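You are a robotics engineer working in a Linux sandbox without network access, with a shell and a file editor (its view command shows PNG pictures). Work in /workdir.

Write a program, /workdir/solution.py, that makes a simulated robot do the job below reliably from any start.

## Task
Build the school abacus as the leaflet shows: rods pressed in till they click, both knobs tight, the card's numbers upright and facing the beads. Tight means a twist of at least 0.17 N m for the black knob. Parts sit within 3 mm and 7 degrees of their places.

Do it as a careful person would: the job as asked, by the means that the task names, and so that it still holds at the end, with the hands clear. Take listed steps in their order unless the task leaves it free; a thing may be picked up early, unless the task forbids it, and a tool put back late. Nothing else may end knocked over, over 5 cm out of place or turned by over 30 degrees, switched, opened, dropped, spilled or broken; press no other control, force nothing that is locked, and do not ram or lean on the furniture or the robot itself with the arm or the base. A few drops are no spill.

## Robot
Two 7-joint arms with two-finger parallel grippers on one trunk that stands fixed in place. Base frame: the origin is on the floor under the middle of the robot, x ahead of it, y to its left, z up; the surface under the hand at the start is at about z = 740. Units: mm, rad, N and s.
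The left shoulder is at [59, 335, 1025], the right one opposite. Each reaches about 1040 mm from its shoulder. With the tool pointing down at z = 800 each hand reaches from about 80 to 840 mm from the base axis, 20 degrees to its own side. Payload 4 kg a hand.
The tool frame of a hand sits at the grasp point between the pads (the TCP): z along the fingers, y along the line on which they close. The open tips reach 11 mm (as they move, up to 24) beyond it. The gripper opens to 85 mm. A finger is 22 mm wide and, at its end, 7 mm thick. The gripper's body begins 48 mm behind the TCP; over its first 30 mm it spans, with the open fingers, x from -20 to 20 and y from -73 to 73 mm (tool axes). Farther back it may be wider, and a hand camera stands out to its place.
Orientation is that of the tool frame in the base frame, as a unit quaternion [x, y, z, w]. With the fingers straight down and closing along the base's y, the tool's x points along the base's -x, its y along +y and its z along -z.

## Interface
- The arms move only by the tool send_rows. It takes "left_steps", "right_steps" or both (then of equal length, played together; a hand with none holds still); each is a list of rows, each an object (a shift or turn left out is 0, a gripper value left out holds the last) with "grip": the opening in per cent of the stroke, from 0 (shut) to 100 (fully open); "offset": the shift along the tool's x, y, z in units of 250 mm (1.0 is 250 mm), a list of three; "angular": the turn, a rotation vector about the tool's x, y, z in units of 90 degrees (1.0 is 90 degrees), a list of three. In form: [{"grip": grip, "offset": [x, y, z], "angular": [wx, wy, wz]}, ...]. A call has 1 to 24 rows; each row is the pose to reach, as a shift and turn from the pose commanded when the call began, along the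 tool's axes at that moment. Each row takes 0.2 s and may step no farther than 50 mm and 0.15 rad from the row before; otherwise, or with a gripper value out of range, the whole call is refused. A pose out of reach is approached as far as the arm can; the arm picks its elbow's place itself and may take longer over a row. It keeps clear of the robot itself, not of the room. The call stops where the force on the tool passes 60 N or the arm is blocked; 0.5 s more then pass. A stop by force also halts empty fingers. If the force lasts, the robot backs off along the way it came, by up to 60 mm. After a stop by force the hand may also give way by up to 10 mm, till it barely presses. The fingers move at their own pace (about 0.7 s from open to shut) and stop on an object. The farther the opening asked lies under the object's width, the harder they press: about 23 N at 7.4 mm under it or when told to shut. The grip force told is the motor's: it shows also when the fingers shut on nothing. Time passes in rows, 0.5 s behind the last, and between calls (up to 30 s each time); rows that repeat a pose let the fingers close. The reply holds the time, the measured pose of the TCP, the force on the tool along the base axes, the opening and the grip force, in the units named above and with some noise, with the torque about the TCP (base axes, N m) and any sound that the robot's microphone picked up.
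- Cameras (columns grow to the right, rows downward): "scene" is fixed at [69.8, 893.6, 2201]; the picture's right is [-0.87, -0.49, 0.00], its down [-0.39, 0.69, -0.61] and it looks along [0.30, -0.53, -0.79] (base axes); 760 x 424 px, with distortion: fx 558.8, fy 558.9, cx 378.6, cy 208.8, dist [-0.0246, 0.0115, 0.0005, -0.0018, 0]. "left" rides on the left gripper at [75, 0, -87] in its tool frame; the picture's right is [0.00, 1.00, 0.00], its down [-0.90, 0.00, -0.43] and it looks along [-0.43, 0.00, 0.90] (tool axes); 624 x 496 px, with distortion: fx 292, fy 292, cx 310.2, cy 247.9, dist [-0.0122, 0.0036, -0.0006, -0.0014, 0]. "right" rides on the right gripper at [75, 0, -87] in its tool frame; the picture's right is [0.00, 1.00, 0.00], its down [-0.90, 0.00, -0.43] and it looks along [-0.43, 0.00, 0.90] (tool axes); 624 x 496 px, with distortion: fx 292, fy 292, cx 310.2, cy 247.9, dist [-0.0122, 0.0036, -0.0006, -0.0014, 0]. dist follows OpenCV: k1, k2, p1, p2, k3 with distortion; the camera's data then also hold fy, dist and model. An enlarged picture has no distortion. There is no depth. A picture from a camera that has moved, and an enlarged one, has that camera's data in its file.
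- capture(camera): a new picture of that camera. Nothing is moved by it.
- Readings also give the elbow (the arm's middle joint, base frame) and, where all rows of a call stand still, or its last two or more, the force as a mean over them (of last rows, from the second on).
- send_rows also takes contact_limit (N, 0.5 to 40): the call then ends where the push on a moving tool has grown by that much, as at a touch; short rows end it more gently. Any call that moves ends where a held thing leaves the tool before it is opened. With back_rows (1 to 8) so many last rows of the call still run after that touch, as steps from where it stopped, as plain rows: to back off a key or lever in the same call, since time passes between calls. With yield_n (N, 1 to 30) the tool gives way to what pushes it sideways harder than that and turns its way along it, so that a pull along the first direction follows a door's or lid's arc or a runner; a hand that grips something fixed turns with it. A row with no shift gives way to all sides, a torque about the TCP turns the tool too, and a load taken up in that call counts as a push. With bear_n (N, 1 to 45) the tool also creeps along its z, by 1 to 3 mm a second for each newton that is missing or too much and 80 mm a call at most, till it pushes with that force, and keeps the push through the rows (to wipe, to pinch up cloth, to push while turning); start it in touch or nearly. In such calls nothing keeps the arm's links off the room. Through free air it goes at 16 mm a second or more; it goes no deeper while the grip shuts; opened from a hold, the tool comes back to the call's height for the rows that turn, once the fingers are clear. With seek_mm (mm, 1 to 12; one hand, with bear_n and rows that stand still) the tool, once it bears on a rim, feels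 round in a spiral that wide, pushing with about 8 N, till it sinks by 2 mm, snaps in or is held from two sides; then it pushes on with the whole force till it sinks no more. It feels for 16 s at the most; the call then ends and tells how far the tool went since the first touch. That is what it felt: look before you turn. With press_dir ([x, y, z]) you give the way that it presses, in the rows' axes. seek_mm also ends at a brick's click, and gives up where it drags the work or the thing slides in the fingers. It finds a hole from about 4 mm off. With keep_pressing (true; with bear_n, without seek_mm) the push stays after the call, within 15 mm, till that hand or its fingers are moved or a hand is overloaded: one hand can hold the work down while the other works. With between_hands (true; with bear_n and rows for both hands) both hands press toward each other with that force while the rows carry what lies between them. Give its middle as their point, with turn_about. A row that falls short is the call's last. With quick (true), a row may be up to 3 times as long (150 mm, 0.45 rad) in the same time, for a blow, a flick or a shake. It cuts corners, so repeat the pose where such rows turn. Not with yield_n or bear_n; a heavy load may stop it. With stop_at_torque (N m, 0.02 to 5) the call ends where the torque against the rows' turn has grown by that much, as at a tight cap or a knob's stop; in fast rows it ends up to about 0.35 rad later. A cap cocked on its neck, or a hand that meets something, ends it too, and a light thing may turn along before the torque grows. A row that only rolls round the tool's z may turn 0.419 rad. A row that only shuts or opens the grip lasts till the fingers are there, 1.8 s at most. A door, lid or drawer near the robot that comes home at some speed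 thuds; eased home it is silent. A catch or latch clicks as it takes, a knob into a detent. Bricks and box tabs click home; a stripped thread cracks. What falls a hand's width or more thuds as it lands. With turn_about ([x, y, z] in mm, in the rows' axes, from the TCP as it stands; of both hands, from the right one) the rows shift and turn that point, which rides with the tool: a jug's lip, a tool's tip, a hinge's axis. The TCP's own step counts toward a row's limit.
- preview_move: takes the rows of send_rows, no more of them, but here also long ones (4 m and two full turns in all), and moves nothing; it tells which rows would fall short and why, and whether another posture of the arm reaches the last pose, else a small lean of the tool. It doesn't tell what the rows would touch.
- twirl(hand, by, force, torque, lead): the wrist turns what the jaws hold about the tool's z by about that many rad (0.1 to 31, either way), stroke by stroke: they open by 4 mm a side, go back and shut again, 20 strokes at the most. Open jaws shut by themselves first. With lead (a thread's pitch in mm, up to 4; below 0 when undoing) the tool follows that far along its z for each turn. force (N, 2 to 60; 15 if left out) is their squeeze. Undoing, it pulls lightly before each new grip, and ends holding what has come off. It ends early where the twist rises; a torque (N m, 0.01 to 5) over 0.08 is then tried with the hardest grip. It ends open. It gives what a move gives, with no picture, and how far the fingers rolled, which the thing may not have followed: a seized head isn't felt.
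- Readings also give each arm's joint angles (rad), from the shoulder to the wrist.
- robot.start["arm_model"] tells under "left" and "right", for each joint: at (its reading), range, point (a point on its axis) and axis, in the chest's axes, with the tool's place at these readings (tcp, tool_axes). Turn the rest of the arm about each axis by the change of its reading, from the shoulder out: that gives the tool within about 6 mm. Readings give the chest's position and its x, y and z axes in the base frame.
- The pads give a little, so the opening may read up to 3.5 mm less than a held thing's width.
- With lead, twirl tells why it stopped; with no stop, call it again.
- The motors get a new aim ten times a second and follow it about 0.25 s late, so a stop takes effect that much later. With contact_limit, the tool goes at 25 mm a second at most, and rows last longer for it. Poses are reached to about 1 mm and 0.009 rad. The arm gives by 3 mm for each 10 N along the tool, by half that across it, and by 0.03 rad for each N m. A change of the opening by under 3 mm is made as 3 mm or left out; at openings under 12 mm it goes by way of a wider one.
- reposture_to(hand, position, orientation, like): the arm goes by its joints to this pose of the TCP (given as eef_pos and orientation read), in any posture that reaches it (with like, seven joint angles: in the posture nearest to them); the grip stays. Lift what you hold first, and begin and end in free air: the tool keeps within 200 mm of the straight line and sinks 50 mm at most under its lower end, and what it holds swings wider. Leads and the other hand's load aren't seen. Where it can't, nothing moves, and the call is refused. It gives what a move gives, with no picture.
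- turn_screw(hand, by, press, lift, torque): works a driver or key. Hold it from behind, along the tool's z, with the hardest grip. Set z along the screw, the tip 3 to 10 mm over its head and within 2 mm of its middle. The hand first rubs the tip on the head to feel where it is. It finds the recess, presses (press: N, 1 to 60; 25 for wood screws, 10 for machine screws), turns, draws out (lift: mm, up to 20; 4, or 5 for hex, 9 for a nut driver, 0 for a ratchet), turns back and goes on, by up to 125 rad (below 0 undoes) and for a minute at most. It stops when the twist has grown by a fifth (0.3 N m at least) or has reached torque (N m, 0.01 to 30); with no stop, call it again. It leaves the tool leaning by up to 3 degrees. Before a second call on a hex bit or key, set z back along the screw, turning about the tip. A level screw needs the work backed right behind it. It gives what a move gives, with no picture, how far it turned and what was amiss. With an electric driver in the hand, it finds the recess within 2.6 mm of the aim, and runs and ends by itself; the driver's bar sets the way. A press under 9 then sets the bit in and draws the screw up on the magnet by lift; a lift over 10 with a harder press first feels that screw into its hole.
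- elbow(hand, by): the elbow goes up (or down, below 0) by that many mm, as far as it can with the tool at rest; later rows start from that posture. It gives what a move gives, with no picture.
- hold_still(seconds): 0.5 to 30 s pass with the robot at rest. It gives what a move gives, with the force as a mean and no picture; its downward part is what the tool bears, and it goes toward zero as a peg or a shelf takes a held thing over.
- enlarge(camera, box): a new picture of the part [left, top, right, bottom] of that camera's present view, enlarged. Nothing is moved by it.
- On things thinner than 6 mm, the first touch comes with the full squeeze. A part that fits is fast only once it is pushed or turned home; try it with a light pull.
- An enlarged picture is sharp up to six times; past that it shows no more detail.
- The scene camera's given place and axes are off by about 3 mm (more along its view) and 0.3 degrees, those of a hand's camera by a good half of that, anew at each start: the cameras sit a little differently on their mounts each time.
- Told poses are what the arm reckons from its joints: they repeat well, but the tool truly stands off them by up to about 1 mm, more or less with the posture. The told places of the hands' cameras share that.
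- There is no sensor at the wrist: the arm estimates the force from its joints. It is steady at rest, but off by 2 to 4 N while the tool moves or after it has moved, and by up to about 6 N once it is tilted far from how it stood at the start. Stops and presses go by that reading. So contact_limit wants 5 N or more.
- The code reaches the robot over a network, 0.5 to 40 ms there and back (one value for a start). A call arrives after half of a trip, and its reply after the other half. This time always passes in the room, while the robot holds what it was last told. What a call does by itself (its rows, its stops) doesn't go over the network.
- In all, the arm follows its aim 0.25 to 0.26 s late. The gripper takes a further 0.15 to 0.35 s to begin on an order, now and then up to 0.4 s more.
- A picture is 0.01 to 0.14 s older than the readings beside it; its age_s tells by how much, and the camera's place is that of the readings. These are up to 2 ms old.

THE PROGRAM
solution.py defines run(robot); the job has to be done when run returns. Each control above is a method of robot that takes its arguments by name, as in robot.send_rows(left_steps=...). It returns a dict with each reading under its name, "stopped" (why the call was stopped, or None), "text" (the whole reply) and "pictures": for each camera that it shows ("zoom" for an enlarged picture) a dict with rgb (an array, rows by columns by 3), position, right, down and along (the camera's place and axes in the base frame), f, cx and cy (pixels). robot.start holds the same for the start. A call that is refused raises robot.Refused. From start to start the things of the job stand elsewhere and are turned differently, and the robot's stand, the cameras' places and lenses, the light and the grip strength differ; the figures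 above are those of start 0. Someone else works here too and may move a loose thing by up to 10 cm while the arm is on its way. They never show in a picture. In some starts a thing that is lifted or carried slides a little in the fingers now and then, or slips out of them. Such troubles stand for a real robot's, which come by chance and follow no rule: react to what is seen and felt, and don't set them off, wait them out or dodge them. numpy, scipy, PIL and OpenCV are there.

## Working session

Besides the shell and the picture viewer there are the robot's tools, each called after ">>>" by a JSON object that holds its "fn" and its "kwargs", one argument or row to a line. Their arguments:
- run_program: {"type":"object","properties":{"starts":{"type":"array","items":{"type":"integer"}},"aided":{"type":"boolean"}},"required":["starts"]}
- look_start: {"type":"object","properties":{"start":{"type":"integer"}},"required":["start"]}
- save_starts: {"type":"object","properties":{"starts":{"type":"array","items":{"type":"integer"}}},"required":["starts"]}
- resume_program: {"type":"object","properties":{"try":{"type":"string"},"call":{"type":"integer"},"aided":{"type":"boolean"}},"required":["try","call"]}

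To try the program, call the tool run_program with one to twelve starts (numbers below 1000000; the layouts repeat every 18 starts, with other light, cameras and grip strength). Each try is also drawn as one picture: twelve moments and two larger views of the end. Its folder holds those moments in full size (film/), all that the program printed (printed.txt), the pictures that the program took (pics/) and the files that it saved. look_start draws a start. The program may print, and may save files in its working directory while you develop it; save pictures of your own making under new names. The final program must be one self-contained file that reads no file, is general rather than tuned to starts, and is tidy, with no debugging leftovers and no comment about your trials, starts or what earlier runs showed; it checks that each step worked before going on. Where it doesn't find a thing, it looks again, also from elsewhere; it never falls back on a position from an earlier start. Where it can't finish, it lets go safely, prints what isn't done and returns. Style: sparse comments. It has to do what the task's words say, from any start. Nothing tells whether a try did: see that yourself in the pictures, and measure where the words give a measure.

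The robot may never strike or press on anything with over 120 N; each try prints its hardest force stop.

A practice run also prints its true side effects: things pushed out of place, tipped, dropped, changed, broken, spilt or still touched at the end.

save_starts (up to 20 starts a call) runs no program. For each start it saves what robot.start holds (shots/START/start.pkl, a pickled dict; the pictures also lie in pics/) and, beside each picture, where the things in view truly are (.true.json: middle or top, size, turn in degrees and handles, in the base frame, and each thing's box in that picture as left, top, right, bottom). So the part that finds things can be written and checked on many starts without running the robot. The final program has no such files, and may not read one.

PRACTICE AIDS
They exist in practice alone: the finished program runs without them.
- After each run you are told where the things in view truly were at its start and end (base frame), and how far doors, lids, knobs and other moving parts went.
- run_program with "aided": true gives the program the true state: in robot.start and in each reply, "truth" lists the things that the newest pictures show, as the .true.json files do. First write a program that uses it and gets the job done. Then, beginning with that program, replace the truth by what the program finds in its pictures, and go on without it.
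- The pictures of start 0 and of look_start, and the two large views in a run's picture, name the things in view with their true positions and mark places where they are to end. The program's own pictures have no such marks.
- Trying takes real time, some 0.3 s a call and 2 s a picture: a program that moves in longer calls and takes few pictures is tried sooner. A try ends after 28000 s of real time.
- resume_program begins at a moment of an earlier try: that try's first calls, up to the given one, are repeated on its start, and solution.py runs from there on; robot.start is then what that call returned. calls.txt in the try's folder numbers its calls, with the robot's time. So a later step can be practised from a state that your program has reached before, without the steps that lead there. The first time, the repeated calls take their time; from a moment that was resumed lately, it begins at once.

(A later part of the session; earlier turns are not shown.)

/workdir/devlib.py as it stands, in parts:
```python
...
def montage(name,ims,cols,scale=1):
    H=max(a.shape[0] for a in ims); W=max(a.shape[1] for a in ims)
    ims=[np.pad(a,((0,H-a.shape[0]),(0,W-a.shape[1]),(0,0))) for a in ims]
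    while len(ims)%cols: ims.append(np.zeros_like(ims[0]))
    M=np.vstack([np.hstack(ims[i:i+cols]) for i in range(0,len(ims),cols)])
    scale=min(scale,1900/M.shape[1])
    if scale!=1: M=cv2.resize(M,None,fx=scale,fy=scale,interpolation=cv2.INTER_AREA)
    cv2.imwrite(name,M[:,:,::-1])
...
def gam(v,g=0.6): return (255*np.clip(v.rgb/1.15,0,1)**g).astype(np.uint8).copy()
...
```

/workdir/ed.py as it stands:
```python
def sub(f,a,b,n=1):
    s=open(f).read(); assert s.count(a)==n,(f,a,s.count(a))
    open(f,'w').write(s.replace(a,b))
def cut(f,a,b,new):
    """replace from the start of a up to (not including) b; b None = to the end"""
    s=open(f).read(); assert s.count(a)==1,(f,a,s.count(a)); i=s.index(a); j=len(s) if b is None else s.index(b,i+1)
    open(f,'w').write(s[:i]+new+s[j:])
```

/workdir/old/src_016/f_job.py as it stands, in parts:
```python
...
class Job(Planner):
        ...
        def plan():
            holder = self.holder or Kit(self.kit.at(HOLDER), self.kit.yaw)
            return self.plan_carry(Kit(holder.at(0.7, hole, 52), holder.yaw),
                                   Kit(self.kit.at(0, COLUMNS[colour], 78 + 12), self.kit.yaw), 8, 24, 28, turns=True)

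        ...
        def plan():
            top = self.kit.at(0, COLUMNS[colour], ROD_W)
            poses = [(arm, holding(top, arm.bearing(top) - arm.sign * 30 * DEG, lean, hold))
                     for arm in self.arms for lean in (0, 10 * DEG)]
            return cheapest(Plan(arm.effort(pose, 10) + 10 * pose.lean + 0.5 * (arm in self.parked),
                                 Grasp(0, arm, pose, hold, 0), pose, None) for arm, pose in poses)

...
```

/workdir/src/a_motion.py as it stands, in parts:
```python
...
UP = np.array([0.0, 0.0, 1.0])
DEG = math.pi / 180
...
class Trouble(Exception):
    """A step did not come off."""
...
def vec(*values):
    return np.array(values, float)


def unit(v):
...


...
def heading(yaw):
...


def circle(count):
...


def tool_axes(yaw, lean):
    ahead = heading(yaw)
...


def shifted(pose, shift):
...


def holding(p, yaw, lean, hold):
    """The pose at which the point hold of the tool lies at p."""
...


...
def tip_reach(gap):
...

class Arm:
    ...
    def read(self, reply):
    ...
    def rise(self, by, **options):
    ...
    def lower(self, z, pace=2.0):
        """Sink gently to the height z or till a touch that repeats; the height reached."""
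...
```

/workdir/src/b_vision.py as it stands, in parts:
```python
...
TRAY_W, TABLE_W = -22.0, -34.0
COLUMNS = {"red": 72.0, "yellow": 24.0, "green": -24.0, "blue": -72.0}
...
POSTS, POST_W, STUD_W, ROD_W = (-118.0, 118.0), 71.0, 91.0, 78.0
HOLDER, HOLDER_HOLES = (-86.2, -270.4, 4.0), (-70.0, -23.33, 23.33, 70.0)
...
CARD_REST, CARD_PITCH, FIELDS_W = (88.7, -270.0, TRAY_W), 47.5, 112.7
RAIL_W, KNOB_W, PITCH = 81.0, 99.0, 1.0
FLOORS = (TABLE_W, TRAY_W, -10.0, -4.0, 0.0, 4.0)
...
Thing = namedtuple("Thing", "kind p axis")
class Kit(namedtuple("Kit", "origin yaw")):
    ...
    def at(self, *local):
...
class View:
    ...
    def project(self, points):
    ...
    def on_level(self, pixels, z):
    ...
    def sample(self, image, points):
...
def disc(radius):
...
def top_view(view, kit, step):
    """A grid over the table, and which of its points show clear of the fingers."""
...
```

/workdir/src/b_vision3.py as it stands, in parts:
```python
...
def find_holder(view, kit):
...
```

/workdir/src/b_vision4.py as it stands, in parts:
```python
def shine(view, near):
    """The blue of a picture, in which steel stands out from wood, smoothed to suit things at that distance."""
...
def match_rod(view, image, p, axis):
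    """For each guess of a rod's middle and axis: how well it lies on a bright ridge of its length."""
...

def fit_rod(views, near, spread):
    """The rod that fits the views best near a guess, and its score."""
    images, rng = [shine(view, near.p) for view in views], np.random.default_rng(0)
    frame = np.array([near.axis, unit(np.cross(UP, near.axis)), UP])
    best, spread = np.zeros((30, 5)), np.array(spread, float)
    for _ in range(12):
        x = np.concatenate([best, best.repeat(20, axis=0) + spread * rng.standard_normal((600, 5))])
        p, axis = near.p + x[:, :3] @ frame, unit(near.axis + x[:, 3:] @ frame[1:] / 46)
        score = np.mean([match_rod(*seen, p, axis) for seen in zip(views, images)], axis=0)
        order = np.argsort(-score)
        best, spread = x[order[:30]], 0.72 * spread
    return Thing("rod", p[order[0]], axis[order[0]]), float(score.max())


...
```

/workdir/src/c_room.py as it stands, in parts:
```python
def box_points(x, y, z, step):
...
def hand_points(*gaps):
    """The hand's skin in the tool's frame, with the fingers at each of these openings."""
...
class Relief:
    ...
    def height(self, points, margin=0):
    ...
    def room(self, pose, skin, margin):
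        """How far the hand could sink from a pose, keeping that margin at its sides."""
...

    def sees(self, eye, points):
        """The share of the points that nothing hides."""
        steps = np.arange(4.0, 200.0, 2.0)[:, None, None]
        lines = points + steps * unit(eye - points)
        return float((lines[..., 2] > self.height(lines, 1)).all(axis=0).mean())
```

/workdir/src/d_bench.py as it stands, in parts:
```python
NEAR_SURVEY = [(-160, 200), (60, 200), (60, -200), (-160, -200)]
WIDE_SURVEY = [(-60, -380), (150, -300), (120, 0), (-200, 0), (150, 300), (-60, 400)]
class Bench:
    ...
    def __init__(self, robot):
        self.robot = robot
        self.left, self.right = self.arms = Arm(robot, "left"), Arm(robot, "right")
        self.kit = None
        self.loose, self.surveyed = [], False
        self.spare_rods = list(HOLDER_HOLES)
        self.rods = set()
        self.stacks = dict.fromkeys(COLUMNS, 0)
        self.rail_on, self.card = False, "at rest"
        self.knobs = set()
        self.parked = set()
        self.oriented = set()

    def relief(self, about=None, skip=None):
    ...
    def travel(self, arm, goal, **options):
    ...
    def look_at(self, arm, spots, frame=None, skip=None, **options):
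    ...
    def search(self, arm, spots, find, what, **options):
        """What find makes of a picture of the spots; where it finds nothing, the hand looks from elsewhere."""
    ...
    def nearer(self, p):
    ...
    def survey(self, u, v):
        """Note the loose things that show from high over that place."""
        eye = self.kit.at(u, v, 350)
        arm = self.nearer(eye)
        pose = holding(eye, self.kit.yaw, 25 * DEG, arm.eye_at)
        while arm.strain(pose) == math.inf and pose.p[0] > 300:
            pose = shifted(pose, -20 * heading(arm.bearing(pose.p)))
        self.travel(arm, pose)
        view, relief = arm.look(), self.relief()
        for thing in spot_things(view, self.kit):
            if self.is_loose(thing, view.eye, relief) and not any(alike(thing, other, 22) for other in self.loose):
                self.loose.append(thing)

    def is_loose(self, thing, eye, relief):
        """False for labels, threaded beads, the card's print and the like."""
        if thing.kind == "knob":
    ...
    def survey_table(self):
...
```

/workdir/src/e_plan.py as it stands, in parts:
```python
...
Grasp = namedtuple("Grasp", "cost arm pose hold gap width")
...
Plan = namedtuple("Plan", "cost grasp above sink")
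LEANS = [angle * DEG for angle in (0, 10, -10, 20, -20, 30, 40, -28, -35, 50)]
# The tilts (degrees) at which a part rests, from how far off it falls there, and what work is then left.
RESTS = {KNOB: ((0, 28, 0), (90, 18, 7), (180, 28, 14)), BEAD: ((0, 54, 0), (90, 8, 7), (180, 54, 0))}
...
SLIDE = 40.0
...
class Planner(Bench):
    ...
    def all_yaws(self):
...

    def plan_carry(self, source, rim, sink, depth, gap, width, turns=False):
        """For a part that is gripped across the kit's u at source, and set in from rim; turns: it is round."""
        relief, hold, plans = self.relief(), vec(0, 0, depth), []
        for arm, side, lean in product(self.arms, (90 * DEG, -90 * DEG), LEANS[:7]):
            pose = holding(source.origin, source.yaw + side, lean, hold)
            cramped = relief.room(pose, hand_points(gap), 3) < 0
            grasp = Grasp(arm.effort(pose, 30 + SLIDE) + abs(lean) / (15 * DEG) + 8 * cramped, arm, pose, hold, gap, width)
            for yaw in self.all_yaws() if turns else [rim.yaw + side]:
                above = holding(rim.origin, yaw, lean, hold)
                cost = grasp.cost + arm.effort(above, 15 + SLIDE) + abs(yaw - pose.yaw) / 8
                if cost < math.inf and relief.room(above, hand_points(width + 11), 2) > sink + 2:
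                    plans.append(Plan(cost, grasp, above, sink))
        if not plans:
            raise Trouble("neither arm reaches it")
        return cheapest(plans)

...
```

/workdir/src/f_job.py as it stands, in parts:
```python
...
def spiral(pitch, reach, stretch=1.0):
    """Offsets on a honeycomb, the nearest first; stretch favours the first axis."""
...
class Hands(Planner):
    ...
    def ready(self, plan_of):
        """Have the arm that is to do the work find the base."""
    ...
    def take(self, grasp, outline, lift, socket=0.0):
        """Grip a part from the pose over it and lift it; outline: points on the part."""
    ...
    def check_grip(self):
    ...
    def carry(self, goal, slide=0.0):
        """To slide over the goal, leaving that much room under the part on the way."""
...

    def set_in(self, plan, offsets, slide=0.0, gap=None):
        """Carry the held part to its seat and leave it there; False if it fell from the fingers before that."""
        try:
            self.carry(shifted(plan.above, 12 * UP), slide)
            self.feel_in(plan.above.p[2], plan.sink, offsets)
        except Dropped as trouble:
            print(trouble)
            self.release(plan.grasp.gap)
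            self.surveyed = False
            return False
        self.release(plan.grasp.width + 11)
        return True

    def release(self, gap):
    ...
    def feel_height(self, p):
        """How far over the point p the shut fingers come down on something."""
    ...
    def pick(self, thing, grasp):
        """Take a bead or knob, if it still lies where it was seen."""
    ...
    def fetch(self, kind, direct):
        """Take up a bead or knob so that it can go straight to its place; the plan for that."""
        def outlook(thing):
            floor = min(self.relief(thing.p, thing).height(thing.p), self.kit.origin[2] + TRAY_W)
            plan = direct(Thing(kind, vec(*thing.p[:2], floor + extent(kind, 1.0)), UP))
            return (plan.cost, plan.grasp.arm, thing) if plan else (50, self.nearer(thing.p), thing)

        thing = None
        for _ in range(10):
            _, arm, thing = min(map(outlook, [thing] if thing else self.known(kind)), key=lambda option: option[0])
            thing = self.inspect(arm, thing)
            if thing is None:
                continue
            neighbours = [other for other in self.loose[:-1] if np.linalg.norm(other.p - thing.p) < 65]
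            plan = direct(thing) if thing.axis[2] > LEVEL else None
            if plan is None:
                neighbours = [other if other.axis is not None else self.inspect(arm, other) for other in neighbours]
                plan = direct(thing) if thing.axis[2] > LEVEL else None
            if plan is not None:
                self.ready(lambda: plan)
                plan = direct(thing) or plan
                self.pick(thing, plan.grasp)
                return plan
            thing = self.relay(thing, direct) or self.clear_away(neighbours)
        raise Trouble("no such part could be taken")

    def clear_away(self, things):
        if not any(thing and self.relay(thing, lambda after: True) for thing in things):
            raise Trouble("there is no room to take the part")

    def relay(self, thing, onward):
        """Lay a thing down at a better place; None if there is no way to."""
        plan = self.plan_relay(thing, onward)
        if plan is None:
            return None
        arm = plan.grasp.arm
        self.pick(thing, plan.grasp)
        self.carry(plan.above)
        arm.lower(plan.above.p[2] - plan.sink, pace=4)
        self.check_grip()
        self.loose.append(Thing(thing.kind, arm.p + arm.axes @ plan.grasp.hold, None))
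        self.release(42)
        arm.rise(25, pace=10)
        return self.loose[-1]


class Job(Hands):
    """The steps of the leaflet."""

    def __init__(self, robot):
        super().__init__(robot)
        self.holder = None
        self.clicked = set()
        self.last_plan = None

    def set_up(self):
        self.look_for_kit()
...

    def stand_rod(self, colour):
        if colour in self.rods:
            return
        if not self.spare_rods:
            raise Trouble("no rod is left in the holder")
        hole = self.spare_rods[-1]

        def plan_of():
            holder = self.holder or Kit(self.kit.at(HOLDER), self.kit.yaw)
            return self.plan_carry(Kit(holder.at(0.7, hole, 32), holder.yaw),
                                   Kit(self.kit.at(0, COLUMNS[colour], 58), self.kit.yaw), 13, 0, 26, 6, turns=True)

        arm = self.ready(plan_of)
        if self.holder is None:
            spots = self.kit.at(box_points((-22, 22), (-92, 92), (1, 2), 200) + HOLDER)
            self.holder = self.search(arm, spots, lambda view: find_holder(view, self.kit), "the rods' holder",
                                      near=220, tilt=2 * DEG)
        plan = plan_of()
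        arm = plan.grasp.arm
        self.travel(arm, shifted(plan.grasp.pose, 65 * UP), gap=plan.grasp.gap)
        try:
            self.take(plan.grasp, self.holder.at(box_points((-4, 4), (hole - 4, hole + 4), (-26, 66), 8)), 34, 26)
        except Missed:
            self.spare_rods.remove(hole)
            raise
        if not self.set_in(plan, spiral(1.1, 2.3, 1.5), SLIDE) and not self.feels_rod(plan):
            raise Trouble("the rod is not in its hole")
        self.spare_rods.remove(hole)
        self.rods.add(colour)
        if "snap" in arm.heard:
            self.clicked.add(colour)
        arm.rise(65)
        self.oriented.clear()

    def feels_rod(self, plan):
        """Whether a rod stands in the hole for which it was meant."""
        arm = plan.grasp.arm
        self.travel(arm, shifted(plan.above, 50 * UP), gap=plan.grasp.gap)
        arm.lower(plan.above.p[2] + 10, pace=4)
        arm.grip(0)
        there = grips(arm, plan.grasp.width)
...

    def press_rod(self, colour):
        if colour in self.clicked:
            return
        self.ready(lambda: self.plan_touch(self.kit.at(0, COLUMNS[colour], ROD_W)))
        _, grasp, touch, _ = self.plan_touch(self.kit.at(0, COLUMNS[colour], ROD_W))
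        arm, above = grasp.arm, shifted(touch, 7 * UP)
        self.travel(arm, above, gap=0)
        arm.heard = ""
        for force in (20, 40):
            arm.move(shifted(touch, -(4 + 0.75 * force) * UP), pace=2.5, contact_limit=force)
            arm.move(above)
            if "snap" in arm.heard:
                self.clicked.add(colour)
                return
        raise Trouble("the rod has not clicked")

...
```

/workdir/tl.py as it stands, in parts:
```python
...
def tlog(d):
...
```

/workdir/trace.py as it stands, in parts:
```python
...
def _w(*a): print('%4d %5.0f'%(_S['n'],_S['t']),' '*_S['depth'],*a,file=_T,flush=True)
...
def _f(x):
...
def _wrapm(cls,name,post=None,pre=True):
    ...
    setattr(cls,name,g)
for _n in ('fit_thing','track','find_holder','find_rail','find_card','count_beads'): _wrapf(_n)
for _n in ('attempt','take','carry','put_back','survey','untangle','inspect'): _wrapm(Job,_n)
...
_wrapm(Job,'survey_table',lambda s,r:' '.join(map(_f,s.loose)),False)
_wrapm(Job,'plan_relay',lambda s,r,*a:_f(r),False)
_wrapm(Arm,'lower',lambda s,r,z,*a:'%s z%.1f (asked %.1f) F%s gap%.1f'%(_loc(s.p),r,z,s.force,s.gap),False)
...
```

View /workdir/tmp/a.png

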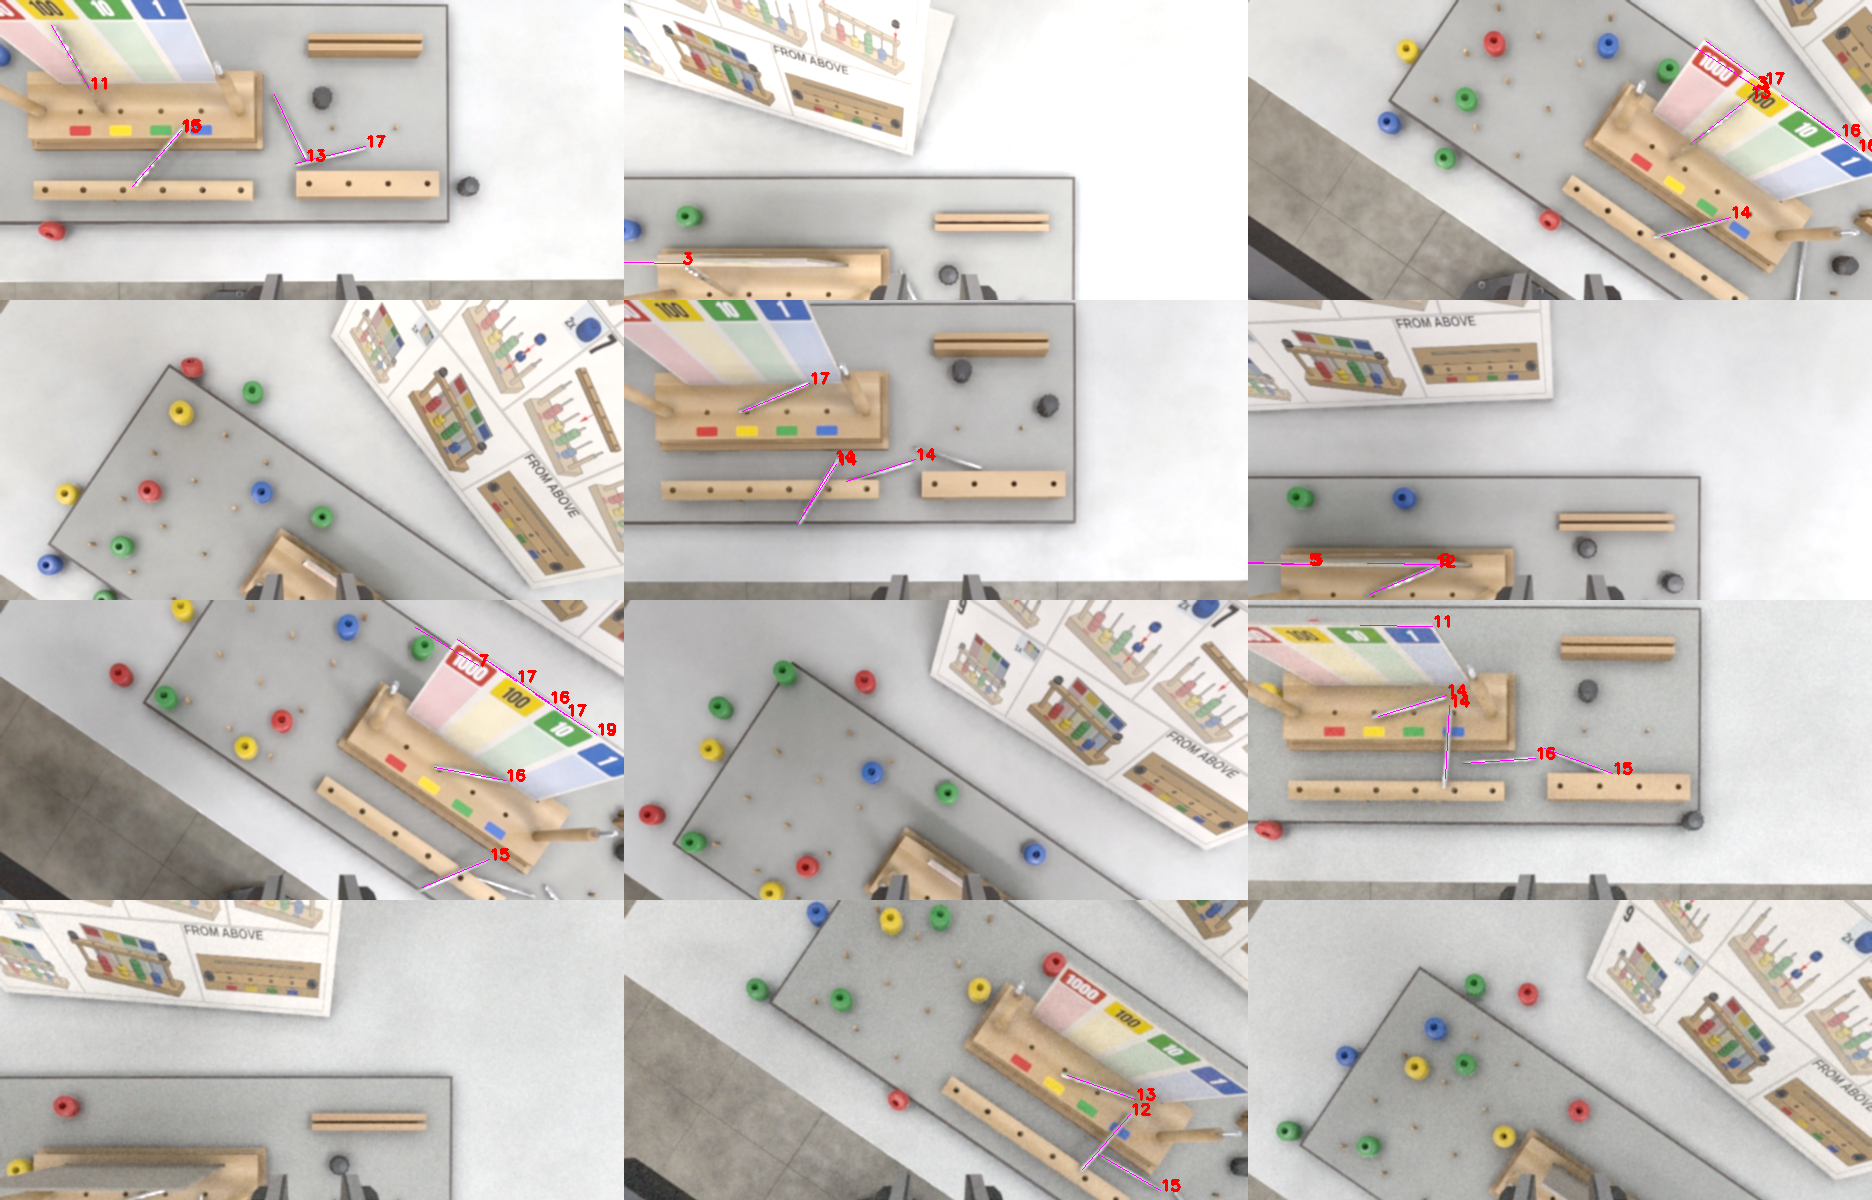

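```bash
cd /workdir; python3 - <<'E'
from ed import *
cut('src/b_vision4.py','def fit_rod(',None,'''def rod_ends(p, axis):
    return p[..., None, :] + vec(-ROD_HALF, ROD_HALF)[:, None] * axis[..., None, :]


def refine_rod(views, ends, spread):
    """From guesses of a rod's two ends to the rod that fits the views best, and its score."""
    images, rng = [shine(view, ends[0, 0]) for view in views], np.random.default_rng(0)
    for scale in 0.75 ** np.arange(9):
        p, axis = ends.mean(axis=1), unit(ends[:, 1] - ends[:, 0])
        score = np.mean([match_rod(*seen, p, axis) for seen in zip(views, images)], axis=0)
        best = np.argsort(-score)[:20]
        rod, p, axis = Thing("rod", p[best[0]], axis[best[0]]), p[best].repeat(15, 0), axis[best].repeat(15, 0)
        noise = scale * rng.standard_normal((len(p), 2, 4)) * (np.arange(len(p)) % 15 > 0)[:, None, None]
        ends = rod_ends(p + 10 * noise[:, 0, 3:] * axis, axis) + spread * noise[..., :3]
    return rod, float(score.max())


def spot_rods(view, kit):
    """Where a rod may lie in a picture, as if it lay on the tray; the likeliest place first."""
    grid, shown = top_view(view, kit, 1)
    ridges = cv2.morphologyEx(view.sample(shine(view, kit.origin), grid), cv2.MORPH_TOPHAT, disc(3)) > 0.11
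    grey = view.sample(np.ptp(view.rgb, axis=2) / (view.grey + 0.05), grid) < 0.2
    lines = cv2.HoughLinesP((ridges & grey & shown).astype(np.uint8), 1, DEG, 25, minLineLength=35, maxLineGap=6)
    found = []
    for x1, y1, x2, y2 in [] if lines is None else lines.reshape(-1, 4):
        ends = grid[[y1, y2], [x1, x2]]
        offsets = [(ends.mean(axis=0) - rod.p, rod.axis) for rod, _ in found]
        if not any(abs(far @ axis) < ROD_HALF and np.linalg.norm(np.cross(far, axis)) < 4 for far, axis in offsets):
            found.append(refine_rod([view], ends[None], vec(1.2, 1.2, 0)))
    return [rod for rod, score in sorted(found, key=lambda fit: -fit[1]) if score > 0.05]


def fit_rod(views, relief):
    """The rod that shows in all these close views; None unless its shape fits."""
    fits, heights = [], relief.kit.origin[2] + np.concatenate([np.arange(-32, 12, 2), np.arange(12, 70, 3)])
    for view in views:
        for rod in spot_rods(view, relief.kit)[:2]:
            pixels = view.project(rod_ends(rod.p, rod.axis))
            ends = np.array([view.on_level(pixels, z) for z in heights])
            fits.append(refine_rod(views, np.array(list(product(ends[:22, 0], ends[:, 1]))
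                                                   + list(product(ends[22:, 0], ends[:22, 1]))), 1.0))
    rod, score = max(fits, key=lambda fit: fit[1], default=(None, 0))
    if score < 0.08:
        return None
    ends = rod_ends(rod.p, rod.axis)[:, 2]
    for floor in relief.floors(rod.p):
        if np.abs(ends - floor - 3).max() < 3:
            return Thing("rod", vec(*rod.p[:2], floor + 3), unit(rod.axis * (1, 1, 0)))
    return rod
''')
sub('src/b_vision.py','RAIL_W, KNOB_W, PITCH = 81.0, 99.0, 1.0','RAIL_W, KNOB_W, PITCH, ROD_HALF = 81.0, 99.0, 1.0, 46.0')
E
cat > t_rod.py <<'E'
from tl import *
import time,re
ims=[]
class R:
    def __init__(s,kit): s.kit=kit
    def floors(s,p): return []
_r=refine_rod
def refine_rod(v,e,s):
    r=_r(v,e,s)
    if len(v)>1: SC.append(round(r[1],2))
    return r
import devlib; devlib.refine_rod=refine_rod
for s in (18,19,21):
    L=tlog(f'018_start{s}'); nos=[n for n in L if n>128][4:]
    T=[eval(l[l.index('{'):]) for l in open(f'runs/018_start{s}/trace.txt') if ' ROD ' in l]
    for k,t in enumerate(T):
        vs=[L[n]['view'] for n in nos[2*k:2*k+2]]; kit=L[nos[0]]['kit']; t0=time.time(); SC=[]
        r=fit_rod(vs,R(kit))
        if r:
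            d=r.p-t['centre']; print(s,k,'%.1fs'%(time.time()-t0),SC,'along %.1f'%(d@r.axis),'side %.1f'%(d@unit(np.cross(UP,r.axis))),'dz %.1f'%d[2],'tilt %.1f'%(math.acos(abs(r.axis[2]))/DEG),t['tilt'],'yaw %.0f'%(math.atan2(r.axis[1],r.axis[0])/DEG),t['yaw'])
        else: print(s,k,SC,None)
        for v in vs:
            im=gam(v)
            if r: a,b=v.project(rod_ends(r.p,r.axis)).astype(int); cv2.line(im,tuple(map(int,a)),tuple(map(int,b)),(255,0,255),1)
            ims.append(im)
montage('tmp/a.png',ims,6,0.5)
E
python3 t_rod.py
```

```text
18 0 [] None
18 1 2.5s [0.23, 0.23] along 0.2 side 0.7 dz 2.5 tilt 87.4 93 yaw 139 38.0
18 2 4.3s [0.21, 0.2, 0.2, 0.21] along 2.5 side 0.5 dz 0.1 tilt 88.7 90 yaw 26 117.0
19 0 3.1s [0.21, 0.21] along -2.4 side 2.5 dz -4.7 tilt 83.1 90 yaw 112 -158.0
19 1 4.4s [0.22, 0.17, 0.22, 0.15] along -1.9 side 1.5 dz -0.2 tilt 86.6 90 yaw 149 -122.0
19 2 4.2s [0.22, 0.13, 0.22, 0.14] along -13.9 side -1.9 dz -8.2 tilt 85.1 90 yaw 106 -164.0
21 0 2.5s [0.21, 0.21] along -3.6 side 0.7 dz -0.5 tilt 84.8 90 yaw 107 -165.0
21 1 5.0s [0.21, 0.2, 0.21, 0.21] along -54.0 side 8.6 dz -12.1 tilt 88.2 86 yaw 94 85.0
21 2 2.1s [0.23, 0.09, 0.23] along -0.4 side 1.5 dz 3.1 tilt 89.9 90 yaw 94 4.0
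```

```bash
cd /workdir; python3 - <<'E'
from ed import *
B='src/d_bench.py'; P='src/e_plan.py'; J='src/f_job.py'
sub(B,'''        self.spare_rods = list(HOLDER_HOLES)
        self.rods = set()
''','''        self.rods, self.spare_rods = set(), HOLDER_HOLES
''')
sub(B,'''        """Note the loose things that show from high over that place."""''','''        """Note the beads and knobs that show from high over that place; the picture."""''')
sub(B,'''                self.loose.append(thing)

    def is_loose''','''                self.loose.append(thing)
        return view

    def is_loose''')
open(B,'a').write('''
    def inspect_rod(self, near):
        arm, views, poses = self.nearer(near.p), [], []
        while len(views) < 3:
            spots = near.p + 8 * UP + np.outer(np.linspace(-50, 50, 9), near.axis)
            views.append(self.look_at(arm, spots, near.p + 80 * circle(8), unlike=poses, near=190, tilt=26 * DEG))
            poses.append(arm.aim)
        return fit_rod(views, self.relief(near.p))

    def find_rod(self):
        """A rod that lies loose; None if none is to be seen."""
        self.survey_table()
        for place in NEAR_SURVEY[::-1] + WIDE_SURVEY[:4]:
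            view, relief = self.survey(*place), self.relief()
            for near in spot_rods(view, self.kit):
                line = near.p + np.outer(np.linspace(-30, 30, 7), near.axis)
                # The card's edge and the standing rods shine, too.
                if relief.sees(view.eye, view.on_level(view.project(line), self.kit.origin[2] + 16), 4) > 0.5:
                    rod = self.inspect_rod(near)
                    if rod is not None:
                        return rod
        return None
''')
sub('src/c_room.py','def sees(self, eye, points):','def sees(self, eye, points, margin=1):')
sub('src/c_room.py','self.height(lines, 1)','self.height(lines, margin)')
sub(P,'''    def plan_carry(self''','''    def rod_grasps(self, rod, leans, offsets):
        """Ways to take a lying rod at these offsets toward the camera's side; each with the rod's way that side."""
        relief, tip = self.relief(rod.p), tip_reach(0)
        for arm, way, turns, lean, offset in product(self.arms, (rod.axis, -rod.axis), (-1, 0, 1), leans, offsets):
            yaw = math.atan2(way[1], way[0]) + turns * math.tau
            pose = holding(rod.p + offset * way, yaw, lean, vec(0, 0, tip - 8))
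            effort, slant = arm.effort(pose, 80), lean - math.asin(way[2])
            for gap, margin in ((18, 3), (13, 1)) if effort < math.inf and abs(yaw) < 230 * DEG else ():
                lack = max(0, -relief.room(pose, hand_points(6, gap), margin))
                bite = 8 * math.cos(slant) + 11 * abs(math.sin(slant)) - lack * math.sqrt(1 - way[2] ** 2)
                if bite > 2.4:
                    hold = (rod.p - pose.p - lack * UP) @ tool_axes(yaw, lean)
                    cost = effort + (3 - margin) + 6 / bite + abs(lean) / (60 * DEG)
                    # The fingers come down on the floor, so that they reach under the rod's middle.
                    yield Grasp(cost, arm, shifted(pose, (lack - 1.2) * UP), hold, gap, 6), way

    def plan_rod(self, rod, colour):
        """From where a rod lies straight into its hole: the hand leans over by as much as stands it up."""
        relief, plans = self.relief(), []
        for up, leans in ((1, np.arange(-35, 31, 5) * DEG), (-1, np.arange(20, 66, 5) * DEG)):
            for grasp, way in self.rod_grasps(rod, leans, up * vec(12, 24, 34)):
                lean = grasp.pose.lean - math.asin(way[2]) + up * 90 * DEG
                for yaw in self.all_yaws() if -36 * DEG < lean < 66 * DEG else ():
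                    above = holding(self.kit.at(0, COLUMNS[colour], ROD_HALF), yaw, lean, grasp.hold)
                    cost = grasp.cost + grasp.arm.effort(above, 60) + abs(yaw - grasp.pose.yaw) / 8
                    plans.append(Plan(cost, grasp, above, 13))
        plans.sort(key=lambda plan: plan.cost)
        return next((plan for plan in plans
                     if plan.cost < math.inf and relief.room(plan.above, hand_points(17), 6) > 19), None)

    def plan_rod_relay(self, rod, colour):
        """To lay a rod flat on a free place from which it can be stood up."""
        leans = np.arange(-30, 61, 10) * DEG
        grasps = [(grasp, grasp.pose.lean - math.asin(way[2]))
                  for grasp, way in self.rod_grasps(rod, leans, (0, 12, -12, 24, -24, 33, -33, 42, -42))]
        grasps = sorted((grasp.cost + abs(lean) / (30 * DEG) + abs(grasp.hold[0]) / 20, k)
                        for k, (grasp, lean) in enumerate(grasps) if -31 * DEG < lean < 61 * DEG)
''')
E
```

```text
(no output)
```

```bash
cd /workdir; python3 - <<'E'
from ed import *
B='src/d_bench.py'; P='src/e_plan.py'; J='src/f_job.py'
cut(P,'    def rod_grasps(self','(self, source, rim, sink','''    def rod_grasps(self, rod, turn, offsets):
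        """Ways to take a lying rod, each with the lean that then tilts it up by turn on the camera's side."""
        relief, options = self.relief(rod.p), []
        for arm, way, turns, after, offset in product(self.arms, (rod.axis, -rod.axis), (-1, 0, 1), ROD_LEANS, offsets):
            yaw, slant = math.atan2(way[1], way[0]) + turns * math.tau, after - turn
            pose = holding(rod.p + offset * way, yaw, slant + math.asin(way[2]), vec(0, 0, tip_reach(0) - 8))
            effort = arm.effort(pose, 80) if -36 * DEG < pose.lean < 66 * DEG else math.inf
            for gap, margin in ((18, 3), (13, 1)) if effort < math.inf else ():
                lack = max(0, -relief.room(pose, hand_points(6, gap), margin))
                bite = 8 * math.cos(slant) + 11 * abs(math.sin(slant)) - lack * math.hypot(*way[:2])
                if bite > 2.4:
                    hold = (rod.p - pose.p - lack * UP) @ tool_axes(yaw, pose.lean)
                    # The tips come down on the floor, so as to reach under the rod's middle.
                    options.append((Grasp(effort + 3 - margin + 6 / bite, arm,
                                          shifted(pose, max(0, lack - 1.2) * UP), hold, gap, 6), after))
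        return options

    def plan_rod(self, rod, colour):
        """From where a rod lies flat straight into its hole: the hand leans over by a right angle on the way."""
        relief, middle, plans = self.relief(), self.kit.at(0, COLUMNS[colour], ROD_HALF), []
        for up in (1, -1) if rod.axis[2] == 0 else ():
            for (grasp, lean), yaw in product(self.rod_grasps(rod, up * 90 * DEG, up * vec(14, 26)), self.all_yaws()):
                above = holding(middle, yaw, lean, grasp.hold)
                cost = grasp.cost + grasp.arm.effort(above, 60) + abs(yaw - grasp.pose.yaw) / 8
                plans += [Plan(cost, grasp, above, 13)] * (cost < 8)
        return next((plan for plan in sorted(plans, key=lambda plan: plan.cost)
                     if relief.room(plan.above, hand_points(17), 6) > 19), None)

    def plan_rod_relay(self, rod, colour):
        """To a free place on the tray from which a rod can be stood up."""
        relief, plans = self.relief(), []
        options = [(grasp._replace(cost=grasp.cost + abs(lean) / (15 * DEG) + abs(grasp.hold[0]) / 15), lean)
                   for grasp, lean in self.rod_grasps(rod, 0, (0, 12, -12, 24, -24, 33, -33, 42, -42))]
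        places = [(self.kit.at(u, v, TRAY_W + 3), yaw)
                  for u, v, yaw in product(range(-105, 126, 15), range(-330, 331, 30), self.all_yaws()[::2])]
        for grasp, lean in sorted(options, key=lambda option: option[0].cost)[:1]:
            for spot, yaw in places:
                if np.abs(relief.height(spot + np.outer(vec(-45, -20, 0, 20, 45), heading(yaw)), 18)
                          + 3 - spot[2]).max() < 1 and relief.height(spot + 22 * circle(8)).min() > spot[2] - 4:
                    above = holding(spot + 20 * UP, yaw, lean, grasp.hold)
                    cost = grasp.arm.effort(above, 60) + np.linalg.norm(spot - self.kit.origin) / 300
                    plans += [(Plan(cost, grasp, above, 20), Thing("rod", spot, heading(yaw)))] * (cost < math.inf)
        return next((plan for plan, after in sorted(plans, key=lambda option: option[0].cost)
                     if relief.room(plan.above, hand_points(6, 26), 6) > 12 and self.plan_rod(after, colour)), None)

    def plan_carry''' if False else '')
E
grep -n "def plan_carry\|def rod_grasps\|def plan_rod\|(self, source" src/e_plan.py; sed -n 118,135p src/e_plan.py
```

```text
123:    def rod_grasps(self, rod, leans, offsets):
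139:    def plan_rod(self, rod, colour):
153:    def plan_rod_relay(self, rod, colour):
                elif rest != 90 or any(self.grasp(other, after, relief, 30 * DEG, facing + vec(-math.pi, math.pi)).cost < 4
                                       for other in self.arms):
                    return Plan(cost + lack / 3, grasp, shifted(pose, (lack + 20) * UP), 20)
        return None

    def rod_grasps(self, rod, leans, offsets):
        """Ways to take a lying rod at these offsets toward the camera's side; each with the rod's way that side."""
        relief, tip = self.relief(rod.p), tip_reach(0)
        for arm, way, turns, lean, offset in product(self.arms, (rod.axis, -rod.axis), (-1, 0, 1), leans, offsets):
            yaw = math.atan2(way[1], way[0]) + turns * math.tau
            pose = holding(rod.p + offset * way, yaw, lean, vec(0, 0, tip - 8))
            effort, slant = arm.effort(pose, 80), lean - math.asin(way[2])
            for gap, margin in ((18, 3), (13, 1)) if effort < math.inf and abs(yaw) < 230 * DEG else ():
                lack = max(0, -relief.room(pose, hand_points(6, gap), margin))
                bite = 8 * math.cos(slant) + 11 * abs(math.sin(slant)) - lack * math.sqrt(1 - way[2] ** 2)
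                if bite > 2.4:
                    hold = (rod.p - pose.p - lack * UP) @ tool_axes(yaw, lean)
                    cost = effort + (3 - margin) + 6 / bite + abs(lean) / (60 * DEG)Traceback (most recent call last):
  File "<stdin>", line 3, in <module>
  File "/workdir/ed.py", line 6, in cut
    s=open(f).read(); assert s.count(a)==1,(f,a,s.count(a)); i=s.index(a); j=len(s) if b is None else s.index(b,i+1)
                                                                                                      ~~~~~~~^^^^^^^
ValueError: substring not found
```

```bash
cd /workdir; python3 - <<'E'
from ed import *
B='src/d_bench.py'; P='src/e_plan.py'; J='src/f_job.py'
cut(P,'    def rod_grasps(self',', source, rim, sink','''    def rod_grasps(self, rod, turn, offsets):
        """Ways to take a lying rod, each with the lean that then tilts it up by turn on the camera's side."""
        relief, options = self.relief(rod.p), []
        for arm, way, turns, after, offset in product(self.arms, (rod.axis, -rod.axis), (-1, 0, 1), ROD_LEANS, offsets):
            yaw, slant = math.atan2(way[1], way[0]) + turns * math.tau, after - turn
            pose = holding(rod.p + offset * way, yaw, slant + math.asin(way[2]), vec(0, 0, tip_reach(0) - 8))
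            effort = arm.effort(pose, 80) if -36 * DEG < pose.lean < 66 * DEG else math.inf
            for gap, margin in ((18, 3), (13, 1)) if effort < math.inf else ():
                lack = max(0, -relief.room(pose, hand_points(6, gap), margin))
                bite = 8 * math.cos(slant) + 11 * abs(math.sin(slant)) - lack * math.hypot(*way[:2])
                if bite > 2.4:
                    hold = (rod.p - pose.p - lack * UP) @ tool_axes(yaw, pose.lean)
                    # The tips come down on the floor, so as to reach under the rod's middle.
                    options.append((Grasp(effort + 3 - margin + 6 / bite, arm,
                                          shifted(pose, max(0, lack - 1.2) * UP), hold, gap, 6), after))
        return options

    def plan_rod(self, rod, colour):
        """From where a rod lies flat straight into its hole: the hand leans over by a right angle on the way."""
        relief, middle, plans = self.relief(), self.kit.at(0, COLUMNS[colour], ROD_HALF), []
        for up in (1, -1) if rod.axis[2] == 0 else ():
            for (grasp, lean), yaw in product(self.rod_grasps(rod, up * 90 * DEG, up * vec(14, 26)), self.all_yaws()):
                above = holding(middle, yaw, lean, grasp.hold)
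                cost = grasp.cost + grasp.arm.effort(above, 60) + abs(yaw - grasp.pose.yaw) / 8
                plans.append(Plan(cost, grasp, above, 13))
        return next((plan for plan in sorted(plans, key=lambda plan: plan.cost)
                     if plan.cost < 7 and relief.room(plan.above, hand_points(17), 6) > 19), None)

    def plan_rod_relay(self, rod, colour):
        """To a free place on the tray from which a rod can be stood up."""
        options = self.rod_grasps(rod, 0, (0, 12, -12, 24, -24, 33, -33, 42, -42))
        if not options:
            return None
        grasp, lean = min(options, key=lambda option: option[0].cost + 4 * abs(option[1]) + abs(option[0].hold[0]) / 15)
        relief, plans = self.relief(), []
        for u, v, yaw in product(range(-105, 126, 15), range(-330, 331, 30), self.all_yaws()[::2]):
            after = Thing("rod", self.kit.at(u, v, TRAY_W + 3), heading(yaw))
            line = after.p + np.outer(np.linspace(-45, 45, 7), after.axis)
            if relief.height(line, 16).max() < after.p[2] < relief.height(line).min() + 4:
                above = holding(after.p + 20 * UP, yaw, lean, grasp.hold)
                plans.append((Plan(grasp.arm.effort(above, 60) + math.hypot(u, v) / 300, grasp, above, 20), after))
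        return next((plan for plan, after in sorted(plans, key=lambda option: option[0].cost) if plan.cost < 7
                     and relief.room(plan.above, hand_points(6, 26), 6) > 12 and self.plan_rod(after, colour)), None)

    def plan_carry(self''')
sub(P,'''# The tilts (degrees)''','''ROD_LEANS = np.arange(-35, 66, 5) * DEG
# The tilts (degrees)''')
cut(J,'    def stand_rod(self','    def press_rod(','''    def stand_rod(self, colour):
        rod = self.find_rod() if self.rod_touched else None
        self.rod_touched = True
        plan = self.take_spare_rod(colour) if rod is None else self.take_lying_rod(rod, colour)
        if self.set_in(plan, spiral(1.1, 2.3, 1.5), SLIDE):
            if "snap" in plan.grasp.arm.heard:
                self.clicked.add(colour)
            plan.grasp.arm.rise(65)
        elif self.feel_height(self.kit.at(0, COLUMNS[colour], ROD_W)) < -4:
            raise Trouble("the rod is not in its hole")
        self.rods.add(colour)
        self.spare_rods, self.rod_touched = HOLDER_HOLES[:4 - len(self.rods)], False
        self.oriented.clear()

    def take_spare_rod(self, colour):
        def plan_of():
            holder = self.holder or Kit(self.kit.at(HOLDER), self.kit.yaw)
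            return self.plan_carry(Kit(holder.at(0.7, hole, 32), holder.yaw),
                                   Kit(self.kit.at(0, COLUMNS[colour], 58), self.kit.yaw), 13, 0, 26, 6, turns=True)

        hole = HOLDER_HOLES[3 - len(self.rods)]
        arm = self.ready(plan_of)
        if self.holder is None:
            spots = self.kit.at(box_points((-22, 22), (-92, 92), (1, 2), 200) + HOLDER)
            self.holder = self.search(arm, spots, lambda view: find_holder(view, self.kit), "the rods' holder",
                                      near=220, tilt=2 * DEG)
        plan = plan_of()
        self.travel(plan.grasp.arm, shifted(plan.grasp.pose, 65 * UP), gap=plan.grasp.gap)
        self.take(plan.grasp, self.holder.at(box_points((-4, 4), (hole - 4, hole + 4), (-26, 66), 8)), 34, 26)
        return plan

    def take_lying_rod(self, rod, colour):
        """Take up a rod that has fallen, after laying it at a better place if need be."""
        self.spare_rods = HOLDER_HOLES[:3 - len(self.rods)]
        for _ in range(3):
            direct = self.plan_rod(rod, colour)
            if direct is not None:
                self.ready(lambda: direct)
            plan = self.plan_rod(rod, colour) or self.plan_rod_relay(rod, colour)
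            if plan is None:
                break
            arm = plan.grasp.arm
            self.travel(arm, shifted(plan.grasp.pose, 30 * UP), gap=plan.grasp.gap)
            self.take(plan.grasp, rod.p + np.outer(np.linspace(-50, 50, 21), rod.axis) - 3 * UP, 25)
            if plan.sink == ROD_SINK:
                return plan
            rod = self.inspect_rod(Thing("rod", self.lay_down(plan, 26), heading(plan.above.yaw)))
            if rod is None:
                break
        raise Trouble("the fallen rod cannot be taken up")

''')
sub(J,'''        self.holder = None
''','''        self.holder, self.rod_touched = None, False
''')
cut(J,'        arm = plan.grasp.arm\n        self.pick(thing, plan.grasp)\n        self.carry(plan.above)','\n\nclass Job','''        self.pick(thing, plan.grasp)
        self.loose.append(Thing(thing.kind, self.lay_down(plan, 42), None))
        return self.loose[-1]

    def lay_down(self, plan, gap):
        """Leave the held part on the tray; where it was let go."""
        arm = plan.grasp.arm
        self.carry(plan.above)
        arm.lower(plan.above.p[2] - plan.sink, pace=4)
        self.check_grip()
        place = arm.p + arm.axes @ plan.grasp.hold
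        self.release(gap)
        arm.rise(25, pace=10)
        return place
''')
sub(J,'''            direct = self.plan_rod(rod, colour)
            if direct is not None:
                self.ready(lambda: direct)
            plan = self.plan_rod(rod, colour) or self.plan_rod_relay(rod, colour)
''','''            direct = self.plan_rod(rod, colour)
            if direct is not None:
                self.ready(lambda: direct)
            plan = (self.plan_rod(rod, colour) or direct) if direct else self.plan_rod_relay(rod, colour)
''')
sub(J,"            if plan.sink == ROD_SINK:\n","            if direct is not None:\n")
sub(J,"def set_in(self, plan, offsets, slide=0.0, gap=None):","def set_in(self, plan, offsets, slide):")
sub('src/b_vision4.py',"    if score < 0.08:","    if score < 0.08 or abs(rod.axis[2]) > 0.9:")
sub('trace.py',"for _n in ('fit_thing',","for _n in ('fit_rod','fit_thing',")
sub('trace.py',"_wrapm(Job,'plan_relay',lambda s,r,*a:_f(r),False)","""for _n in ('plan_relay','plan_rod_relay','find_rod'): _wrapm(Job,_n,lambda s,r,*a:_f(r),False)
_sr=spot_rods
def spot_rods(view,kit):
    r=_sr(view,kit); _w('spot_rods','pic%d'%view.no,*map(_f,r)); return r""")
E
cat > t_rp.py <<'E'
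# offline: which lying rods get a plan
exec(open('fake.py').read().split('for ')[0]) if False else None
E
cat fake.py
```

```text
from devlib import *
import devlib, time, copy, traceback
G=devlib.__dict__
class Refused(Exception): pass
class Fake:
    Refused=Refused
    def __init__(s,i):
        s.start=pickle.load(open(f'shots/{i}/start.pkl','rb')); s.r={k:v for k,v in s.start.items() if k!='pictures'}
        s.t=0; s.width=0; s.calls=0; s.worst=0
    def send_rows(s,left_steps=None,right_steps=None,**o):
        side='left' if left_steps else 'right'; rows=left_steps or right_steps
        assert len(rows)<=24
        p=np.array(s.r[side+'_eef_pos']); R=Rotation.from_quat(s.r[side+'_orientation'])
        lo,lr=np.zeros(3),Rotation.identity()
        for row in rows:
            off=250*np.array(row.get('offset',[0,0,0.])); rot=Rotation.from_rotvec(np.array(row.get('angular',[0,0,0.]))*math.pi/2)
            assert np.linalg.norm(off-lo)<=50 and (rot*lr.inv()).magnitude()<=0.15
            lo,lr=off,rot
            if 'grip' in row: s.r[side+'_finger_gap']=max(row['grip']*0.85,s.width if row['grip']==0 else 0); s.width=s.width if row['grip']==0 else 0
        s.r[side+'_eef_pos']=(p+R.apply(lo)).tolist(); s.r[side+'_orientation']=(R*lr).as_quat().tolist()
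        s.t+=0.2*len(rows)+0.5; s.calls+=1
        return dict(s.r,stopped=None,text='heard: snap' if o.get('contact_limit',0)>=20 else '')
    def twirl(s,hand,**o):
        s.r[hand+'_finger_gap']=33; s.width=0
        return dict(s.r,stopped='x',text='the twist at the wrist rose')
def play(i,seed=0,knobs=None,verbose=True):
    rng=np.random.default_rng(seed+i); robot=Fake(i); kit=true_kit(i); T={}
    for c in ('scene','left','right'):
        for t in json.load(open(f'shots/{i}/pics/000_{c}.true.json'))['things']:
            if 'bead' in t['name']: T[tuple(t['centre'])]=t
    world=[]
    for t in T.values():
        p=np.array(t['centre'],float)+(0,0,1)*np.array(t['tilt']==90); tilt=t['tilt']%180; tilt=min(tilt,180-tilt)*DEG; u,v,_=kit.local(p)
        az=(t['yaw']+90)*DEG+math.pi/2
        if 0<tilt<80*DEG: az=[math.pi,0,math.pi/2,-math.pi/2][int(np.argmax([-132-u,u-148,v-380,-380-v]))]+rng.uniform(-0.55,0.55)
        world.append(Thing(t['name'].split()[0],p,math.cos(tilt)*UP+math.sin(tilt)*heading(az)))
    job=Job(robot); job.kit=kit
    def rk():
        while True:
            u,v=rng.uniform(-175,70),rng.uniform(-430,-150); p=kit.at(u,v,0); R=job.relief(); h=R.height(p)
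            if R.height(p,14)<=h and h<753 and all(np.linalg.norm((p-t.p)[:2])>27 for t in world): return vec(p[0],p[1],h+9)
    for k in range(2): world.append(Thing('knob',rk(),UP*(1 if rng.random()<0.7 else -1)))
    log=[]
    def setup():
        for a in job.arms: a.kit=kit
        job.loose=[Thing(t.kind,vec(*t.p[:2],754),None) for t in world]
    job.set_up=setup
    def st_():
        if not job.surveyed: setup(); job.surveyed=True
    job.survey_table=st_
    fh=job.feel_height; job.feel_height=lambda p:fh(p)*0
    G['count_beads']=lambda v,k,c:job.stacks[c]
    Arm.look=lambda self,points=None: 1
    Arm.resync0=getattr(Arm,'resync0',Arm.resync)
    def resync(self):
        if hasattr(self,'aim'):
            yaw=self.aim.yaw; Arm.resync0(self); self.aim=self.aim._replace(yaw=yaw+wrap(self.aim.yaw-yaw))
        else: Arm.resync0(self)
    Arm.resync=resync
    G['find_labels']=lambda view,k,span=5:[(v,kit.at(LABEL_U,v,LABEL_W)) for v in COLUMNS.values()]
    G['find_holder']=lambda view,k:Kit(kit.at(HOLDER),0); G['find_rail']=lambda view,near:near; G['find_card']=lambda view,near:Kit(near.at(-1.5,0,0),0)
    G['track']=lambda view,thing,*a,**k:(thing.p,1.0)
    G['fit_thing']=lambda kind,views,near,k:min((t for t in world if t.kind==kind),key=lambda t:np.linalg.norm(t.p-near))
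    st={}
    take0=job.take
    def take(grasp,*a):
        robot.width=grasp.width; take0(grasp,*a)
        g=grasp; log.append('%s%d%s'%(g.arm.side[0],round(g.pose.lean/DEG),'' if g.cost<2.5 else '(%.0f)'%g.cost))
    job.take=take
    pick0=job.pick
    def pick(thing,grasp):
        pick0(thing,grasp); world[:]=[t for t in world if t is not thing]; st['axis']=thing.axis@grasp.arm.axes
    job.pick=pick
    pr0=job.plan_relay
    def pr(thing,on):
        t0=time.time(); plan=pr0(thing,on); st['plan']=plan
        log.append('[%s %s tilt %.0f %s %.0fs]'%(thing.kind,kit.local(thing.p)[:2].round().astype(int),math.acos(thing.axis[2])/DEG,plan and 'down %.0f c%.1f'%(plan.above.lean/DEG,plan.cost),time.time()-t0)); return plan
    job.plan_relay=pr
    relay0=job.relay
    def relay(thing,direct):
        m=relay0(thing,direct)
        if m is None: return m
        a=st['plan'].grasp.arm.axes@st['axis']
        a=a*np.sign(a[2]) if m.kind!='knob' else a
        a=UP if a[2]>(0.75 if m.kind=='knob' else 0.4) else unit(a*(1,1,0)) if abs(a[2])<0.4 else -UP if a[2]<-0.75 else None
        world.append(Thing(m.kind,vec(*m.p[:2],752+extent(m.kind,a[2])),a)); return m
    job.relay=relay
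    mv=Arm.__dict__.get('move0') or Arm.move; Arm.move0=mv
    def move(self,*goals,**o):
        for a,b in zip((self.aim,)+goals,goals):
            if any(self.strain(p,True)==math.inf for p in between(a,b,30,0.2)): log.append('UNREACH%s'%np.round([*b.p,b.yaw/DEG,b.lean/DEG])); break
        return mv(self,*goals,**o)
    Arm.move=move
    J=G['Job']; G['Job']=lambda r:job
    t0=time.time()
    try: run(robot)
    finally: G['Job']=J
    print(i,kit.origin[:2],'sim %.0f cpu %.0f calls %d'%(robot.t,time.time()-t0,robot.calls),' '.join(log),flush=True)
if __name__=='__main__':
    for i in eval(sys.argv[1]): play(i,int(sys.argv[2]) if len(sys.argv)>2 else 0)
```

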